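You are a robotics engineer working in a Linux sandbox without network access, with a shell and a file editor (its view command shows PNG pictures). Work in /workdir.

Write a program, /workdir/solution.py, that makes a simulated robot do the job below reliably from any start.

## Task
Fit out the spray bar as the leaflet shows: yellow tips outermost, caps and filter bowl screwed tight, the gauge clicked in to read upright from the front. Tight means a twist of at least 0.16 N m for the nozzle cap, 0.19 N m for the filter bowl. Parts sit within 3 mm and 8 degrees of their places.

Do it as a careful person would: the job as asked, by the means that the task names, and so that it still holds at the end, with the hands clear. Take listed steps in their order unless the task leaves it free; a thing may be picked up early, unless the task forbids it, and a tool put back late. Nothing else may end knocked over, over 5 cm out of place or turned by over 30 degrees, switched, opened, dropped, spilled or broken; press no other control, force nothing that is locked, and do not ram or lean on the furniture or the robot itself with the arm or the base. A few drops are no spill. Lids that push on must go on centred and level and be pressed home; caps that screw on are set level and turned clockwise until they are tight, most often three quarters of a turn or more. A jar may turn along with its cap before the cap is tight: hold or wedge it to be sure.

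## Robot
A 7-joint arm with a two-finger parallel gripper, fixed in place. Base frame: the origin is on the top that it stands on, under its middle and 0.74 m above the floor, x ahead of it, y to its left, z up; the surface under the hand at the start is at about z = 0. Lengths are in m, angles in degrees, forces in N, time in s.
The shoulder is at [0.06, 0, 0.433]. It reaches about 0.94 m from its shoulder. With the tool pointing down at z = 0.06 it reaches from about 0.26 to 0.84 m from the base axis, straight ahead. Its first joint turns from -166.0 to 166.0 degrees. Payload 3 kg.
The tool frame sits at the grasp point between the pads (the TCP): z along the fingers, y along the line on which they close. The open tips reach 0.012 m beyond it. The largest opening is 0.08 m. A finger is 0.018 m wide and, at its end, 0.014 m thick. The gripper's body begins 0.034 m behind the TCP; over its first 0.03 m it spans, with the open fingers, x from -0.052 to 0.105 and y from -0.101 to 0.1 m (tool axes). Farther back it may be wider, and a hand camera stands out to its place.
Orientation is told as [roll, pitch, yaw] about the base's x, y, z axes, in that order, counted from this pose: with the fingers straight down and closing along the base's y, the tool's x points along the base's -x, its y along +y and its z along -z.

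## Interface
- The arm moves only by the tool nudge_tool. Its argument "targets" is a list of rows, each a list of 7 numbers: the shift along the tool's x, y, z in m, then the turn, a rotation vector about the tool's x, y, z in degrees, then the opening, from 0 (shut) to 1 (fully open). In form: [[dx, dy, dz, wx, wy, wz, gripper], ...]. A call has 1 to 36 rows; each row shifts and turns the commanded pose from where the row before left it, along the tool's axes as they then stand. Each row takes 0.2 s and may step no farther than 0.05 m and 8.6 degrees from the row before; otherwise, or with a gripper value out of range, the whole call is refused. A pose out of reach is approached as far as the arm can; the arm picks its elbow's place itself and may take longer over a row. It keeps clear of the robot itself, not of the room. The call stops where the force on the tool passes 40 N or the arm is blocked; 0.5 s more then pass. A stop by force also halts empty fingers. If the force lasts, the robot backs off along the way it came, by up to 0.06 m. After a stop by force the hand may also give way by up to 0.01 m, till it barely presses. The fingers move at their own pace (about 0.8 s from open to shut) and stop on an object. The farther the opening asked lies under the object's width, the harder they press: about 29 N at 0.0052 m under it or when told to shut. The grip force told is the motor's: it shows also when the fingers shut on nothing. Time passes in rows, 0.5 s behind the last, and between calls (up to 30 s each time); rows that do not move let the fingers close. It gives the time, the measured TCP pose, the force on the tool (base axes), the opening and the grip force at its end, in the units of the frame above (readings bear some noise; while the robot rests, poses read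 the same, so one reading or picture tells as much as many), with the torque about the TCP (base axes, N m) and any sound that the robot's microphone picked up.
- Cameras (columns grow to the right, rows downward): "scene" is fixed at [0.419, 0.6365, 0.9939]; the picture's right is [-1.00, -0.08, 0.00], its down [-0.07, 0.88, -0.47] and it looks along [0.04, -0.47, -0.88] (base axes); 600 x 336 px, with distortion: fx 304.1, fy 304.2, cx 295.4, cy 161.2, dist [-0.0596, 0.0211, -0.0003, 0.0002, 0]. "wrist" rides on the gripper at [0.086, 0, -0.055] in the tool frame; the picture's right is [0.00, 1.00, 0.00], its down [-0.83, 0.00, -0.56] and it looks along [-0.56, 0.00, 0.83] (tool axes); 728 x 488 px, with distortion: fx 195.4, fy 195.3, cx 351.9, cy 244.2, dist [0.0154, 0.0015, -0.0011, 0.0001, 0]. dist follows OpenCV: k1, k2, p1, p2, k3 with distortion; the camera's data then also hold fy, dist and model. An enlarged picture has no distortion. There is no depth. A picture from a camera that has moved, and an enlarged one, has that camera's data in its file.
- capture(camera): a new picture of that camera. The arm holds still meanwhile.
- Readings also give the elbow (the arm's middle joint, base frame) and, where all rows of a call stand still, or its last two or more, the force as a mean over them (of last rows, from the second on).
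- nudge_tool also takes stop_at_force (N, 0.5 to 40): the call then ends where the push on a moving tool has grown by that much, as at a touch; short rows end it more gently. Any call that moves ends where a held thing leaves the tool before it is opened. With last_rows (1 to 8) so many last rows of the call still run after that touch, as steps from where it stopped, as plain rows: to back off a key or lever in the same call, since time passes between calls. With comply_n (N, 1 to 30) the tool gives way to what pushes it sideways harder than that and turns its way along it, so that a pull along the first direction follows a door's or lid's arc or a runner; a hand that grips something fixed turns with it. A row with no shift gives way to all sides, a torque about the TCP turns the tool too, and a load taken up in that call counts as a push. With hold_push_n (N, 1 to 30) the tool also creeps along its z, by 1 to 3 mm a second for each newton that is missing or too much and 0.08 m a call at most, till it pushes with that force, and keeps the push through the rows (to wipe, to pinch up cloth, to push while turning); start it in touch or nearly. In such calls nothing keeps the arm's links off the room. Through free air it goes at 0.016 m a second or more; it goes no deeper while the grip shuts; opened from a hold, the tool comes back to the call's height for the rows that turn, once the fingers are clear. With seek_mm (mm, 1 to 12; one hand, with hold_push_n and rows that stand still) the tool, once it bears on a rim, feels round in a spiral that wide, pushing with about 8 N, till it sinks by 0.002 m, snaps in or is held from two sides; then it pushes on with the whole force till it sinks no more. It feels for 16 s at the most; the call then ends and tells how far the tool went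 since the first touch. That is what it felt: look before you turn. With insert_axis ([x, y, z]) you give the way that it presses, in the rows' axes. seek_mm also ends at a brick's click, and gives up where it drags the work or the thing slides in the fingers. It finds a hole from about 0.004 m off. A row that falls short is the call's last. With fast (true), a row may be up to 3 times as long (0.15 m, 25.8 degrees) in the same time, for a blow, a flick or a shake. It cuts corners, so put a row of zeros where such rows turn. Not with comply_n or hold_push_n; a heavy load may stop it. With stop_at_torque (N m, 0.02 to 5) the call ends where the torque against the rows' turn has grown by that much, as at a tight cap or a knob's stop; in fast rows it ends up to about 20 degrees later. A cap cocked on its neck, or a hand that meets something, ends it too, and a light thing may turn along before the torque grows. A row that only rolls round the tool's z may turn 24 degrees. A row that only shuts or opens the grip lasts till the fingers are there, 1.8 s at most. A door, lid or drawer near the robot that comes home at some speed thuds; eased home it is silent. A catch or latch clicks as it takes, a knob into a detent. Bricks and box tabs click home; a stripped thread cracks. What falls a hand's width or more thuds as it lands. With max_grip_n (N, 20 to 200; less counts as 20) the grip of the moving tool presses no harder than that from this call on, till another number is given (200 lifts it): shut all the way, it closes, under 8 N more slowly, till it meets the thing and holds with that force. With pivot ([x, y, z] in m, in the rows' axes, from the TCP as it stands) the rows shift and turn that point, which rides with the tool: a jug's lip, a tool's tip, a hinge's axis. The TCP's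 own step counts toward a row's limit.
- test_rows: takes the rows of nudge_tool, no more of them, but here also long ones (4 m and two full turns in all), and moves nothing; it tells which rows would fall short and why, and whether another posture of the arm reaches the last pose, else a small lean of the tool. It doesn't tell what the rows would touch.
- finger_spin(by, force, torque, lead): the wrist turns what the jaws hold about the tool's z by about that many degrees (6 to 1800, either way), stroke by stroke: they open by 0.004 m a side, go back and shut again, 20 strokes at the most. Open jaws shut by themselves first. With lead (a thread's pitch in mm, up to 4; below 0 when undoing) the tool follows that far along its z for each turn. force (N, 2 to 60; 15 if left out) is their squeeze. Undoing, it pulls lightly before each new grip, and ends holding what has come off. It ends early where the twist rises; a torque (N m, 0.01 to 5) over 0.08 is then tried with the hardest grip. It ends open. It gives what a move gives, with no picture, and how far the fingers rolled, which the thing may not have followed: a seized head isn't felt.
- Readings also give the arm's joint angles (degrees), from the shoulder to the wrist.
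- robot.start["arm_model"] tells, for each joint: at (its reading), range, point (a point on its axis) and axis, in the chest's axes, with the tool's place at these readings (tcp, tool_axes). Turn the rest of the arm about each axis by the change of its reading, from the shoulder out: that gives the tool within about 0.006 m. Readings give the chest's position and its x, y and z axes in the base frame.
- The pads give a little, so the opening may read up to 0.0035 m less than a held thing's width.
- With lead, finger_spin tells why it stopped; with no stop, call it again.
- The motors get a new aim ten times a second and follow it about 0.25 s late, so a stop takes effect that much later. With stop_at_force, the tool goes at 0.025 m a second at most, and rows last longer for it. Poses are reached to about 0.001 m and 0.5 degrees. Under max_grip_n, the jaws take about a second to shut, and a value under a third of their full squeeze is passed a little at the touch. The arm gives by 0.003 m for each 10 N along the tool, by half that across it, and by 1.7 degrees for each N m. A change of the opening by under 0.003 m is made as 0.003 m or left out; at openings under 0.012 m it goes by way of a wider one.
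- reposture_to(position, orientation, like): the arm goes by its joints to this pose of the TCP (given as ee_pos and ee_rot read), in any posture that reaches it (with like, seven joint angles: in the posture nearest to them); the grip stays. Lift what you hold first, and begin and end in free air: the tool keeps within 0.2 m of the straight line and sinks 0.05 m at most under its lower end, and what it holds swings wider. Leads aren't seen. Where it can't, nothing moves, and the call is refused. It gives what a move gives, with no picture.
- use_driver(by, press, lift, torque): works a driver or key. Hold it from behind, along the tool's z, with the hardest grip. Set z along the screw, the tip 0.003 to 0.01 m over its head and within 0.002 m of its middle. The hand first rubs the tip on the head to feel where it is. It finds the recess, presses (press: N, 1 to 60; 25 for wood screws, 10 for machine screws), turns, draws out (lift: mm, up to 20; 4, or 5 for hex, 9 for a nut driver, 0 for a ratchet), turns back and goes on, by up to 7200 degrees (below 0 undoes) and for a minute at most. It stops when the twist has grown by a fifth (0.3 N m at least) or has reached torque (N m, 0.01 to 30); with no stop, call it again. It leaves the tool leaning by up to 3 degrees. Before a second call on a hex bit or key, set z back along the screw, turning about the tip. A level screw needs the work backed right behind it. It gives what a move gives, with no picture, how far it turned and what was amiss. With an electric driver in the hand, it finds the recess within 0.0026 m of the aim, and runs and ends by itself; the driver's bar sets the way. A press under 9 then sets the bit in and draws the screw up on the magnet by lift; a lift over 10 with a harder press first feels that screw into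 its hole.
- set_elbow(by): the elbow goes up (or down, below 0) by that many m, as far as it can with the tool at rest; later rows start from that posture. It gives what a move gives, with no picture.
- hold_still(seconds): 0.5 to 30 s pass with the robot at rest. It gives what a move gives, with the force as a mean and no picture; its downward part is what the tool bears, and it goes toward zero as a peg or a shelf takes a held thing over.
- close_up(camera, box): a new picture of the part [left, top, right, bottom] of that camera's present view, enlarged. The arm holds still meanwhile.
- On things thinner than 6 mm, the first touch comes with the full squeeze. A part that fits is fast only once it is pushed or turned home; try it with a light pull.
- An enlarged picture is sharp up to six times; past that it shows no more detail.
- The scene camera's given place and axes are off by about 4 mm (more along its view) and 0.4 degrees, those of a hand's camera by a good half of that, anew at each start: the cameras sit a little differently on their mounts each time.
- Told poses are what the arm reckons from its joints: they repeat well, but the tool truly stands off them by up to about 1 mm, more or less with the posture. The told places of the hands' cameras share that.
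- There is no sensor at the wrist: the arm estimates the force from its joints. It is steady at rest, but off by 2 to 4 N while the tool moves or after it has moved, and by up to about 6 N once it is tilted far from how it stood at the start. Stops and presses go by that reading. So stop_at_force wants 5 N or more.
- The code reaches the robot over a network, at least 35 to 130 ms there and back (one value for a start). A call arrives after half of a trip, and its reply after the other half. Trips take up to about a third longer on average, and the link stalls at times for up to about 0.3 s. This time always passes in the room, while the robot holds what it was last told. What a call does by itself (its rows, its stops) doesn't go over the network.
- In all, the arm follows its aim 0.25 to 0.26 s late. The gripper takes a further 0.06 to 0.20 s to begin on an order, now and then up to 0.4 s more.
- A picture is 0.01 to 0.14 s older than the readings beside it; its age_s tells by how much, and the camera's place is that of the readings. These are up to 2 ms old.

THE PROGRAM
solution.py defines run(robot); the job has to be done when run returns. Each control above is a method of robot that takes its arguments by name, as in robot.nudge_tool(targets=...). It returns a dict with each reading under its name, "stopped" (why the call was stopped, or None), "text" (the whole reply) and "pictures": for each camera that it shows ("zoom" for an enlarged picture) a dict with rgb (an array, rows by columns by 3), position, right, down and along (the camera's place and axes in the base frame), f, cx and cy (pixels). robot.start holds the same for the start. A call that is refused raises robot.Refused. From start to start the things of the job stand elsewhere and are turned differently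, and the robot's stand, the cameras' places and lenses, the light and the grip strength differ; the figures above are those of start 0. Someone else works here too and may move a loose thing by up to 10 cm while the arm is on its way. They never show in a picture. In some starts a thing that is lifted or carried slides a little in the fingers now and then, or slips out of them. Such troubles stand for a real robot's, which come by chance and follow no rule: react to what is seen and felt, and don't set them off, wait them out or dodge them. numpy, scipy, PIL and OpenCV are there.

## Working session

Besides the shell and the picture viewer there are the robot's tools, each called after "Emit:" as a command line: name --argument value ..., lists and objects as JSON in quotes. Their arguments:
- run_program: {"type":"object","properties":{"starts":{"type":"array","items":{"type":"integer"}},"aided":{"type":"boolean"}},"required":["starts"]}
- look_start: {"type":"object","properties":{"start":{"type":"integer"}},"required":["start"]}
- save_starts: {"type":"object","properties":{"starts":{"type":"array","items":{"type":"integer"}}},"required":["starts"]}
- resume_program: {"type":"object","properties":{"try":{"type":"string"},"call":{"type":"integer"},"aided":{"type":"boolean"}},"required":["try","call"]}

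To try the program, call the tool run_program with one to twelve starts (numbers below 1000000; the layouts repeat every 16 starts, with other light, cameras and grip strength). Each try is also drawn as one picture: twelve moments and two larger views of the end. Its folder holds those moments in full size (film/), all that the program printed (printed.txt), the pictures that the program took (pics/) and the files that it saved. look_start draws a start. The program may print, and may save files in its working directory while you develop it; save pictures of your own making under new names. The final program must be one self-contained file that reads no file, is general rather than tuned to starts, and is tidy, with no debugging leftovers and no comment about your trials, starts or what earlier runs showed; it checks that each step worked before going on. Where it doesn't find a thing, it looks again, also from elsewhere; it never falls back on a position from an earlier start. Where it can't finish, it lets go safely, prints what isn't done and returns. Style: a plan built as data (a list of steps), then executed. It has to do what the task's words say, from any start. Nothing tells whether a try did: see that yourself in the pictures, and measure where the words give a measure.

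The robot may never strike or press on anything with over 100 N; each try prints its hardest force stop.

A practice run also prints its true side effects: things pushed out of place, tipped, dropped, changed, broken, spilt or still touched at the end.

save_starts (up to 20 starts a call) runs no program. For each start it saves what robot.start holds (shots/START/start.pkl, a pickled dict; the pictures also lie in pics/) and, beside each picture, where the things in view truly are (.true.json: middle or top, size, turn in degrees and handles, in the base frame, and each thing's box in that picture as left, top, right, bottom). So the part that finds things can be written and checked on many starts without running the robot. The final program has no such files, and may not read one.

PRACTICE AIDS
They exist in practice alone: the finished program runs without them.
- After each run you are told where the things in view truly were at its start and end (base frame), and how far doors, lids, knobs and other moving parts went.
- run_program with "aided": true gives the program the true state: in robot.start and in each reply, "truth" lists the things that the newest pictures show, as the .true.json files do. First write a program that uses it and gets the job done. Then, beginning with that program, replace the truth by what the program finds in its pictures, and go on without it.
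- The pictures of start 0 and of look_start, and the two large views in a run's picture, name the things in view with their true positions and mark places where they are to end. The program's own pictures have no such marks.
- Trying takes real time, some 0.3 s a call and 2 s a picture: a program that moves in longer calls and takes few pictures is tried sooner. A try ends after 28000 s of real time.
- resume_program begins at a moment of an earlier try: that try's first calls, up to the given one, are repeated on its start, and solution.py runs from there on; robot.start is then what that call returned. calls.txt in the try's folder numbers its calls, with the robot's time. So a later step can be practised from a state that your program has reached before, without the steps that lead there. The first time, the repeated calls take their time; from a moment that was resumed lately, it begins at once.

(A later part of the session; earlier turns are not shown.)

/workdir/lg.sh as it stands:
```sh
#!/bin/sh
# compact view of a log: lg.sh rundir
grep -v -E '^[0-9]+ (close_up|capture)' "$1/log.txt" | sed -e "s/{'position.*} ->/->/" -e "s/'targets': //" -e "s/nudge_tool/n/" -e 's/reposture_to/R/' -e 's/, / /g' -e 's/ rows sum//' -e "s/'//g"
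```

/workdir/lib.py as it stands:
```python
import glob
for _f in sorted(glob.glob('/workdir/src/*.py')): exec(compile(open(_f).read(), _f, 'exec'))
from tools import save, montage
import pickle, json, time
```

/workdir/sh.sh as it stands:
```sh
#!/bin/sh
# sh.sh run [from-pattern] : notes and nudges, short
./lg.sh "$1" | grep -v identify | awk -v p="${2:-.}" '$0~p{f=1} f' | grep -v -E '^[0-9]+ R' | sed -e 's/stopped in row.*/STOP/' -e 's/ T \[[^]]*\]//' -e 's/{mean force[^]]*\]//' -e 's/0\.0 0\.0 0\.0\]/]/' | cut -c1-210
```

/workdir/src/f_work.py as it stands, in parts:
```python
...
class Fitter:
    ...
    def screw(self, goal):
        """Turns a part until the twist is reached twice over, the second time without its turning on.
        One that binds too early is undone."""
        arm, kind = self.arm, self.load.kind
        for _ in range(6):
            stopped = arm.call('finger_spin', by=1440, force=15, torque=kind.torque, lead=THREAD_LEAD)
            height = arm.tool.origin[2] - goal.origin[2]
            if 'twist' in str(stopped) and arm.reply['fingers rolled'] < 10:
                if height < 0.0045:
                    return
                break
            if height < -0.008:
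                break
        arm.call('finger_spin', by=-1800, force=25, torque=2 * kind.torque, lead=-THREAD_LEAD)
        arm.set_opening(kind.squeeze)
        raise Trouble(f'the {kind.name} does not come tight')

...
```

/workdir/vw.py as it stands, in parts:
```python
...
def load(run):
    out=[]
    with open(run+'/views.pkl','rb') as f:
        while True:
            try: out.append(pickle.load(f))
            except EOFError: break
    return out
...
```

```bash
cd /workdir && for r in runs/034_start*; do echo "== $r"; grep -E 'finger_spin|> screw|> put \(.*(port|neck)' $r/log.txt | grep -B1 -A7 '> screw' | grep -E 'finger_spin|screw' | sed -E "s/.*screw \(F\[[^ ]* [^ ]* ([0-9.]*).*/\nz\1:/; s/.*'by': (-?[0-9]+).*-> [0-9.]+ \[[^,]*, [^,]*, ([0-9.]+)\].*gap [0-9.]+ [0-9.]+ (the twist)?.*fingers rolled': (-?[0-9.]+), 'strokes': ([0-9]+).*/ \4(\5)\3@\2/" | tr -d '\n' | sed -e 's/the twist/T/g' -e 's/z/\n z/g' -e 's/\.0(/(/g' -e 's/@0\.0/@/g'; echo; done; grep -E '^60[0-5] finger' runs/034_start4/log.txt | cut -c150-700; grep -E '^59[0-5] repos' runs/034_start4/log.txt | cut -c1-400 | tail -1
```

```text
== runs/034_start10

 z86.5: 1040(7)@88 135(3)T@87 1(2)T@867
 z86.1: 1040(7)@89 261(4)T@872 1(2)T@87
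 z87.0: 1050(7)@863 112(3)T@845 1(2)T@848
 z86.6: 1050(7)@87 118(3)T@85 2(2)T@847
 z95.9: 1030(7)@982 209(4)T@965 2(2)T@964
== runs/034_start11

 z85.7: 1050(7)@878 111(3)T@876 2(2)T@874
 z86.6: 1040(7)@877 141(3)T@866 1(2)T@865
 z86.3: 1060(7)@863 111(3)T@853 1(2)T@85
 z86.2: 1070(7)@891 111(3)T@883 1(2)T@882
 z95.7: 1040(7)@987 209(4)T@977 1(2)T@975
== runs/034_start12

 z86.1: 1050(7)@882 135(3)T@867 1(2)T@865
 z86.7: 1050(7)@871 111(3)T@859 1(2)T@858
 z86.7: 1060(7)@873 111(3)T@871 1(2)T@869
 z86.9: 930(6)@901 234(4)T@879 63(3)T@881 22(2)T@877 1(2)T@875
 z95.2: 1040(7)@977 208(4)T@964 0(2)T@962
== runs/034_start13

 z86.5: 1040(7)@868 136(3)T@851 0(2)T@849
 z86.7: 1050(7)@864 135(3)T@855 29(2)T@852 60(3)T@846 180(5)T@851 1(2)T@848
 z86.6: 1050(7)@865 22(2)T@86 1(2)T@861
 z86.8: 1060(7)@868 135(3)T@853 21(2)T@85 2(2)T@85
 z96.0: 1040(7)@956 209(4)T@934 2(2)T@933
== runs/034_start14

 z86.3: 1040(7)@873 135(4)T@855 1(2)T@852
 z85.8: 1050(7)@864 135(3)T@853 0(2)T@85
 z86.6: 1050(7)@868 121(4)T@863 0(2)T@86
 z87.0: 1060(7)@88 111(3)T@868 2(2)T@865
 z95.3: 1040(7)@968 209(4)T@955 2(2)T@954
== runs/034_start15

 z86.0: 1050(7)@893 112(3)T@89 1(2)T@889
 z86.7: 1050(7)@886 111(3)T@879 0(2)T@877
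 z86.9: 1050(7)@873 115(4)T@865 0(2)T@863
 z86.7: 920(6)@895 245(4)T@888 1(2)T@892
== runs/034_start2

 z86.2: 1050(7)@864 111(3)T@859 1(2)T@858
== runs/034_start4

 z86.9: 1150(7)@883 21(2)T@883 1(2)T@883
 z86.4: 1179(8)T@87 128(4)T@864 185(4)T@86 210(5)T@874 31(2)T@869 22(2)T@865 -940(6)@94
== runs/034_start8

 z86.4: 1040(7)@875 135(3)T@863 0(2)T@861
 z86.3: 1050(7)@863 111(3)T@855 1(2)T@855
 z85.8: 1040(7)@867 135(3)T@854 1(2)T@852
 z86.6: 1060(7)@875 111(3)T@856 1(2)T@855
 z94.8: 1030(7)@963 209(4)T@95 1(2)T@947
== runs/034_start9

 z86.7: 1050(7)@867 142(3)T@856 2(2)T@855
 z86.5: 1050(7)@871 136(3)T@866 132(4)T@863 272(5)T@867 690(8)@889 0(2)T@886
 z86.7: 1070(7)@865 42(2)T@857 2(2)T@855
 z85.9: 930(6)@89 411(9)T@885 60(4)T@885 60(4)T@883 292(4)T@904 780(6)@938 -1030(6)@0.1029
0.12, 0.1] gap 0.052 0.2 the twist at the wrist rose to the torque asked for ['stopped: the twist at the wrist rose to the torque asked for'] {'mean force': [-0.45, 0.82, 0.19], 'fingers rolled': 1179.0, 'strokes': 8} 
, 0.07, 0.13] gap 0.0504 0.0 the twist at the wrist rose to the torque asked for ['stopped: the twist at the wrist rose to the torque asked for'] {'mean force': [0.74, 0.27, -1.54], 'fingers rolled': 128.0, 'strokes': 4} 
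 0.04, -0.07] gap 0.0517 0.0 the twist at the wrist rose to the torque asked for ['stopped: the twist at the wrist rose to the torque asked for'] {'mean force': [1.16, -1.0, 0.42], 'fingers rolled': 185.0, 'strokes': 4} 
3, -0.05, 0.0] gap 0.0515 0.1 the twist at the wrist rose to the torque asked for ['stopped: the twist at the wrist rose to the torque asked for'] {'mean force': [0.02, -0.26, -0.63], 'fingers rolled': 210.0, 'strokes': 5} 
.04, 0.04, 0.04] gap 0.0517 0.1 the twist at the wrist rose to the torque asked for ['stopped: the twist at the wrist rose to the torque asked for'] {'mean force': [0.59, -0.79, -0.22], 'fingers rolled': 31.0, 'strokes': 2} 
1, -0.04, -0.06] gap 0.0523 0.2 the twist at the wrist rose to the torque asked for ['stopped: the twist at the wrist rose to the torque asked for'] {'mean force': [0.79, -0.18, 0.07], 'fingers rolled': 22.0, 'strokes': 2} 
591 reposture_to {'position': [0.3, 0.098, 0.145], 'orientation': [0.0, 0.2, -50.0], 'like': [61.063, 23.046, -53.601, 159.16, -109.389, -19.703, -189.771]} -> 821.8 [0.2999, 0.0975, 0.1452] [0.1, 0.2, -50.1] F [-0.5, -0.6, -0.1] T [0.06, -0.05, -0.02] gap 0.0335 29.6    [56.9, 21.6, -49.6, 158.2, -113.6, -18.1, -185.8]
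```

```bash
cd /workdir && ./sh.sh runs/034_start2 'fit .yellow tip port 4' | head -36 | cut -c1-240; for s in 10 15 4; do echo "== $s"; ./sh.sh runs/034_start$s | awk '/^[0-9]+ /{n=$1} {print n": "$0}' | awk -F: -v s=$s '(s==10 && (($1>=446&&$1<=453)||($1>=752&&$1<=760))) || (s==15&&$1>=436&&$1<=443) || (s==4&&$1>=326&&$1<=336)' | cut -d: -f2- | cut -c1-200; done
```

```text
  # > fit (yellow tip port 4)
  # > search (yellow tip)
  # choose (yellow tip port 4) -> (gaugeP[190.5 125.5 6.6] Way(at [192.7 125.2 49.6] h350 l-40 hov[34.0 -6.0 65.0] c0.67 q[10.0 17.0 13.0 164.0 28.0 38.0 5.0])) 53.6s
  # > take (gaugeP[190.5 125.5 6.6] Way(at [192.7 125.2 49.6] h350 l-40 hov[34.0 -6.0 65.0] c0.67 q[10.0 17.0 13.0 164.0 28.0 38.0 5.0]))
515 n {1 [0.0 0.0 0.0 ] g 61.0} -> 701.9 [0.3174 0.2479 0.1297] [0.1 29.7 40.0] F [0.2 0.5 -1.1] gap 0.0614 0.0   } 
  # notice 0 0 1 0 3 1 1 1
  # locate SdarkP[190.5 125.5 6.6]->(P[190.2 124.6 7.2] 0.762) TRUE none
522 n {1 [0.5 -1.0 -0.4 ] g 61.0} -> 707.6 [0.2261 0.1185 0.1156] [-0.2 40.1 -10.0] F [-0.7 -0.4 -0.7] gap 0.0614 0.1    
523 n {6 [0.0 -0.0 54.0 ] g 61.0 stop_at_force: 10} -> 710.4 [0.192 0.124 0.0747] [-0.2 40.1 -10.0] F [1.3 -0.5 -0.7] gap 0.0614 0.0    
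524 n {6 [-15.4 0.0 18.4 ] g 61.0 stop_at_force: 10} -> 712.1 [0.1921 0.1239 0.0502] [-0.2 40.2 -10.0] F [1.7 -0.6 -1.4] gap 0.0614 0.2    
  # locate SdarkP[190.2 124.6 7.2]->(P[190.1 124.6 7.1] 1) TRUE none
527 n {1 [0.0 0.0 0.0 ] g 0.0} -> 715.0 [0.1922 0.1239 0.0503] [-0.2 40.1 -10.0] F [1.7 -0.3 -1.2] gap 0.0486 36.2   } 
528 n {5 [15.0 0.0 -17.9 ] g 0.0 stop_at_force: 18} -> 716.6 [0.1922 0.1243 0.0735] [-0.1 40.1 -10.0] F [1.9 0.1 -2.4] gap 0.0486 37.2    
529 n {1 [0.0 0.0 0.0 ] g 0.0} -> 717.3 [0.1923 0.1242 0.0734] [-0.2 40.1 -10.0] F [2.0 -0.1 -2.5] gap 0.0486 37.0   } 
530 n {3 [0.0 -0.0 -54.0 ] g 0.0} -> 718.8 [0.227 0.1181 0.1149] [-0.2 40.2 -10.1] F [0.7 -0.3 -0.9] gap 0.0317 0.1 STOP
531 n {1 [0.4 0.0 0.2 -0.1 -0.2 -0.1] g 0.0} -> 719.6 [0.2269 0.1181 0.1148] [-0.2 40.2 -10.0] F [0.8 -0.4 -0.7] gap 0.0 29.1    
  # !! TROUBLE in measure_load the gauge slipped out of the fingers
  # > recover ()
534 hold_still {seconds: 2.0} -> 723.3 [0.227 0.1181 0.1148] [-0.2 40.2 -10.0] F [0.6 -0.4 -0.8] gap 0.0 28.5   } 
  # > look_at ([0.227 0.118 0.115] 0.22)
536 n {1 [0.0 0.0 0.0 ] g 80.0} -> 726.4 [0.3539 0.2077 0.22] [-0.2 15.2 35.3] F [0.0 -0.3 0.2] gap 0.08 0.1   } 
  # notice 0 0 1 0 3 1 0 1
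  # > search (yellow tip)
  # choose (yellow tip port 4) -> (yellow tipP[154.8 62.9 0.0] Way(ASKEW at [157.9 64.2 21.3] h347 l-51 hov[89.0 -14.0 72.0] c-8.27 q[-5.0 27.0 9.0 154.0 9.0 49.0 12.0])) 30.6s
  # > take (yellow tipP[154.8 62.9 0.0] Way(ASKEW at [157.9 64.2 21.3] h347 l-51 hov[89.0 -14.0 72.0] c-8.27 q[-5.0 27.0 9.0 154.0 9.0 49.0 12.0]))
545 n {1 [0.0 0.0 0.0 ] g 38.0} -> 762.4 [0.3539 0.2077 0.22] [-0.2 15.2 35.3] F [0.1 -0.2 0.4] gap 0.0382 0.0   } 
  # notice 0 0 1 0 3 1 0 1
  # locate SyellowP[154.8 62.9 0.0]->(P[154.6 62.7 -0.3] 1) TRUE tip d[0.4 0.3 0.3] tilt 0 yaw -98.0
556 n {1 [0.0 -0.2 0.0 ] g 38.0} -> 770.8 [0.2467 0.05 0.0932] [-8.4 50.8 -19.9] F [1.4 0.9 -1.4] gap 0.0382 0.1    
557 n {12 [0.0 -0.0 115.2 ] g 38.0 stop_at_force: 10} -> 774.2 [0.1982 0.0575 0.0537] [-8.4 50.7 -19.9] F [1.2 -1.4 -0.9] gap 0.0382 0.0 STOP
558 n {4 [-0.1 0.1 -63.4 ] g 38.0} -> 775.6 [0.246 0.0497 0.0936] [-8.9 50.8 -20.3] F [-0.8 1.4 0.2] gap 0.0382 0.0    
  # !! TROUBLE in take the hand met something on its way to the yellow tip
  # > recover ()
559 hold_still {seconds: 2.0} -> 778.2 [0.2461 0.0498 0.0934] [-9.0 50.8 -20.3] F [-0.6 1.3 0.3] gap 0.0382 0.0   } 
  # > look_at ([0.246 0.05 0.093] 0.22)
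561 n {1 [0.0 0.0 0.0 ] g 80.0} -> 780.9 [0.4072 0.0933 0.22] [0.2 15.1 15.1] F [-0.4 0.1 -1.5] gap 0.08 0.1   } 
== 10
 447 n {2 [5.7 -0.8 10.6 -] g 19.5} -> 590.6 [0.3189 -0.3003 0.1084] [0.0 -29.9 -100.1] F [-1.0 0.3 -1.5] gap 0.0202 2.3    
 448 n {3 [4.0 -0.0 6.9 ] g 19.5 stop_at_force: 7.0} -> 591.8 [0.3192 -0.2996 0.1005] [-0.1 -29.9 -100.1] F [-0.5 0.8 -0.9] gap 0.0202 2.4    
 449 n {9 [5.0 -0.0 8.8 ] g 19.5 stop_at_force: 7.0} -> 593.5 [0.3191 -0.2996 0.097] [-0.1 -29.9 -100.1] F [-0.6 1.5 0.3] gap 0.02 15.5 STOP
 450 n {6 [3.2 0.0 5.6 -0.1 -0.0 -0.1] g 19.5 stop_at_force: 7.0} -> 594.1 [0.3191 -0.2996 0.0969] [-0.1 -29.9 -100.1] F [-0.6 1.2 1.7] gap 0.0196 33.6 STOP
   # push_down (F[319.1 -299.7 93.6] h260.0 7) -> 0.00327 
 451 n {1 [0.0 0.0 0.0 ] g 32.0} -> 595.2 [0.3191 -0.2996 0.0968] [-0.1 -29.9 -100.1] F [0.2 1.1 -1.2] gap 0.0315 0.1   } 
 452 n {2 [-5.8 -0.0 -10.2 ] g 32.0} -> 596.2 [0.3191 -0.2997 0.1087] [-0.1 -29.9 -100.1] F [0.1 1.2 -2.3] gap 0.0315 0.1    
 453 n {1 [-6.0 -0.0 -10.4 ] g 32.0} -> 596.9 [0.3187 -0.2993 0.121] [-0.1 -29.9 -100.1] F [-0.4 0.3 -2.0] gap 0.0315 0.1    
   # locate SdarkP[318.7 -301.4 82.0]->(P[317.9 -300.2 82.5]ax[0.006 0.003 1.0] 0.949) TRUE seal d[-1.0 0.2 -4.0] tilt 0 yaw 102.0
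   # > fit (blue tip port 2)
   # > search (blue tip)
   # choose (blue tip port 2) -> (blue tipP[174.9 -171.6 -1.0] Way(at [175.5 -171.6 17.8] h0 l-10 hov[0.0 0.0 73.0] c0.84 q[-25.0 28.0 -4.0 159.0 118.0 -3.0 -146.0])) 5.2s
   # > take (blue tipP[174.9 -171.6 -1.0] Way(at [175.5 -171.6 17.8] h0 l-10 hov[0.0 0.0 73.0] c0.84 q[-25.0 28.0 -4.0 159.0 118.0 -3.0 -146.0]))
 752 n {1 [-0.1 -0.3 0.8 -0.1 0.0 0.1] g 57.8 stop_at_force: 10} -> 1301.8 [0.4708 -0.1463 0.0246] [-0.2 52.0 -21.6] F [1.4 0.9 -1.1] gap 0.058 0.0    
 753 n {1 [0.0 0.0 0.0 ] g 0.0} -> 1303.8 [0.4705 -0.1464 0.0246] [-0.2 52.0 -21.5] F [1.9 2.7 -1.4] gap 0.0421 34.8   } 
 754 n {1 [3.0 0.0 -2.4 ] g 0.0 stop_at_force: 18} -> 1304.6 [0.4703 -0.1463 0.0288] [-0.2 51.9 -21.5] F [2.6 1.3 -2.5] gap 0.0421 34.8    
 755 n {1 [0.0 0.0 0.0 ] g 0.0} -> 1305.3 [0.4702 -0.1463 0.0287] [-0.2 52.0 -21.5] F [2.6 1.3 -2.5] gap 0.0421 34.7   } 
 756 n {3 [42.5 0.0 -33.2 ] g 0.0} -> 1306.6 [0.4703 -0.1464 0.0828] [-0.2 51.7 -21.5] F [0.7 1.7 -3.0] gap 0.0168 0.0 STOP
 757 n {1 [0.3 -0.0 0.2 -0.1 0.3 -0.0] g 0.0} -> 1307.3 [0.4704 -0.1464 0.0828] [-0.2 51.8 -21.5] F [0.5 1.8 -3.1] gap 0.0 27.6    
   # !! TROUBLE in measure_load the filter bowl slipped out of the fingers
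   # > recover ()
 760 hold_still {seconds: 2.0} -> 1311.0 [0.4704 -0.1464 0.0828] [-0.2 51.8 -21.5] F [0.5 1.7 -3.1] gap 0.0 27.1   } 
   # > look_at ([0.47 -0.146 0.083] 0.22)
== 15
 437 n {3 [8.7 0.4 13.8 0.0 -0.0 0.0] g 19.5} -> 585.4 [0.301 0.1693 0.1069] [-0.1 10.5 39.9] F [1.4 0.3 -0.3] gap 0.0204 3.5    
 438 n {3 [-1.4 -0.0 7.9 ] g 19.5 stop_at_force: 7.0} -> 586.5 [0.3011 0.1694 0.099] [-0.1 10.6 39.9] F [0.8 -0.2 0.0] gap 0.0203 3.8    
 439 n {9 [-1.8 -0.0 9.9 ] g 19.5 stop_at_force: 7.0} -> 588.8 [0.301 0.1693 0.093] [-0.1 10.5 39.9] F [0.5 -0.5 0.1] gap 0.0198 37.5 STOP
 440 n {4 [-0.8 0.0 4.1 -0.1 -0.2 -0.1] g 19.5 stop_at_force: 7.0} -> 590.0 [0.301 0.1693 0.093] [-0.1 10.5 39.9] F [1.0 -0.2 1.6] gap 0.0198 37.8 STOP
   # push_down (F[300.8 169.7 91.9] h40.0 7) -> 0.0011 
 441 n {1 [0.0 0.0 0.0 ] g 32.0} -> 590.9 [0.301 0.1693 0.093] [-0.1 10.5 39.9] F [1.0 0.1 -0.7] gap 0.0317 0.0   } 
 442 n {2 [2.5 -0.0 -13.7 ] g 32.0} -> 591.9 [0.3009 0.1691 0.1071] [-0.1 10.5 39.9] F [1.3 -1.2 -2.1] gap 0.0317 0.0    
 443 n {1 [-7.6 -0.0 -13.6 ] g 32.0} -> 592.6 [0.3083 0.1756 0.1182] [-0.1 10.5 39.9] F [0.4 -1.3 -2.0] gap 0.0317 0.0    
   # locate SdarkP[300.1 169.1 82.0]->(P[299.5 167.9 84.6]ax[-0.007 0.059 0.998] 0.938) TRUE seal d[0.6 -0.2 -6.1] tilt 0 yaw -66.0
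   # > fit (blue tip port 2)
   # > search (blue tip)
   # choose (blue tip port 2) -> (blue tipP[264.4 10.8 -0.8] Way(at [264.4 10.8 16.6] h50 l-0 hov[0.0 0.0 73.0] c0.93 q[40.0 25.0 -15.0 161.0 133.0 9.0 -157.0])) 6.1s
   # > take (blue tipP[264.4 10.8 -0.8] Way(at [264.4 10.8 16.6] h50 l-0 hov[0.0 0.0 73.0] c0.93 q[40.0 25.0 -15.0 161.0 133.0 9.0 -157.0]))
== 4
 326 n {5 [-0.0 -0.0 -82.5 ] g 0.0} -> 481.2 [0.2271 0.0496 0.1074] [-9.8 27.7 -25.1] F [-1.7 1.1 0.9] gap 0.0203 29.8    
   # measure_load like 0.69 d[-0.5 1.3 83.1] P[-16.6 3.5 30.7]ax[0.469 -0.149 -0.87] lean -28.3 tilt 0.3 TRUE none
   # way_to_socket (port 4) -> None 
   # > set_down ()
   # > lower (Way(at [461.0 -258.6 35.0] h319 l-28 hov[34.0 -15.0 72.0] c0.07 q[-28.0 41.0 -3.0 108.0 -1.0 60.0 12.0]) [0.46 -0.26 0.0])
   # measure_load like 0.69 d[364.8 61.6 265.1] P[-16.6 3.5 30.7]ax[0.469 -0.149 -0.87] lean -28.3 tilt 0.5 TRUE none
 330 n {8 [0.0 -0.0 75.6 ] g 0.0 stop_at_force: 10} -> 491.5 [0.4814 -0.2679 0.0812] [-9.7 27.6 -44.9] F [0.3 -0.5 -1.1] gap 0.0 23.6 STOP
 331 n {1 [0.0 0.0 0.0 ] g 38.0} -> 492.7 [0.4812 -0.2678 0.081] [-9.7 27.6 -44.9] F [0.2 -0.8 0.1] gap 0.038 0.1   } 
 332 n {2 [-0.1 0.0 -29.6 ] g 38.0} -> 493.7 [0.4945 -0.2734 0.1071] [-9.7 27.6 -44.9] F [1.2 -0.9 0.0] gap 0.038 0.1    
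   # notice 1 3 1 2 3 1 1 1
   # > search (strainer)
   # choose (strainer port 4) -> (strainerP[481.3 -289.7 4.3]ax[-0.013 -0.988 0.155] Way(at [480.8 -328.5 16.1] h269 l-32 hov[0.0 0.0 68.0] c0.42 q[-67.0 47.0 23.0 109.0 6.0 50.0 39.0])) 4.6s
   # > take (strainerP[481.3 -289.7 4.3]ax[-0.013 -0.988 0.155] Way(at [480.8 -328.5 16.1] h269 l-32 hov[0.0 0.0 68.0] c0.42 q[-67.0 47.0 23.0 109.0 6.0 50.0 39.0]))
```

```bash
cd /workdir && python - <<'EOF'
from vw import *
D=[d for d in load('runs/034_start2') if 'pic' in d and 530<d['call']<575]
print([(d['call'],d['name']) for d in D])
print([t for d in D for t in (d['truth'].get('things',[]) if isinstance(d['truth'],dict) else d['truth']) if 'gauge' in t['name']][:1])
EOF
python vw.py runs/034_start2 538 540 549 553 -n
```

```text
[(533, 'measure_load'), (538, 'look_at'), (540, 'find_new'), (542, 'find_new'), (544, 'find_new'), (549, 'take'), (551, 'find_new'), (553, 'find_new'), (555, 'look_closely'), (563, 'look_at'), (565, 'find_new'), (567, 'find_new'), (569, 'find_new'), (571, 'find_new'), (573, 'find_new')]
[{'name': 'pressure gauge', 'centre': [0.252, 0.067, 0.025], 'size': [0.05, 0.05, 0.048], 'yaw': 159.0, 'tilt': 90, 'foot_top_z': [-0.005, 0.054]}]
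```

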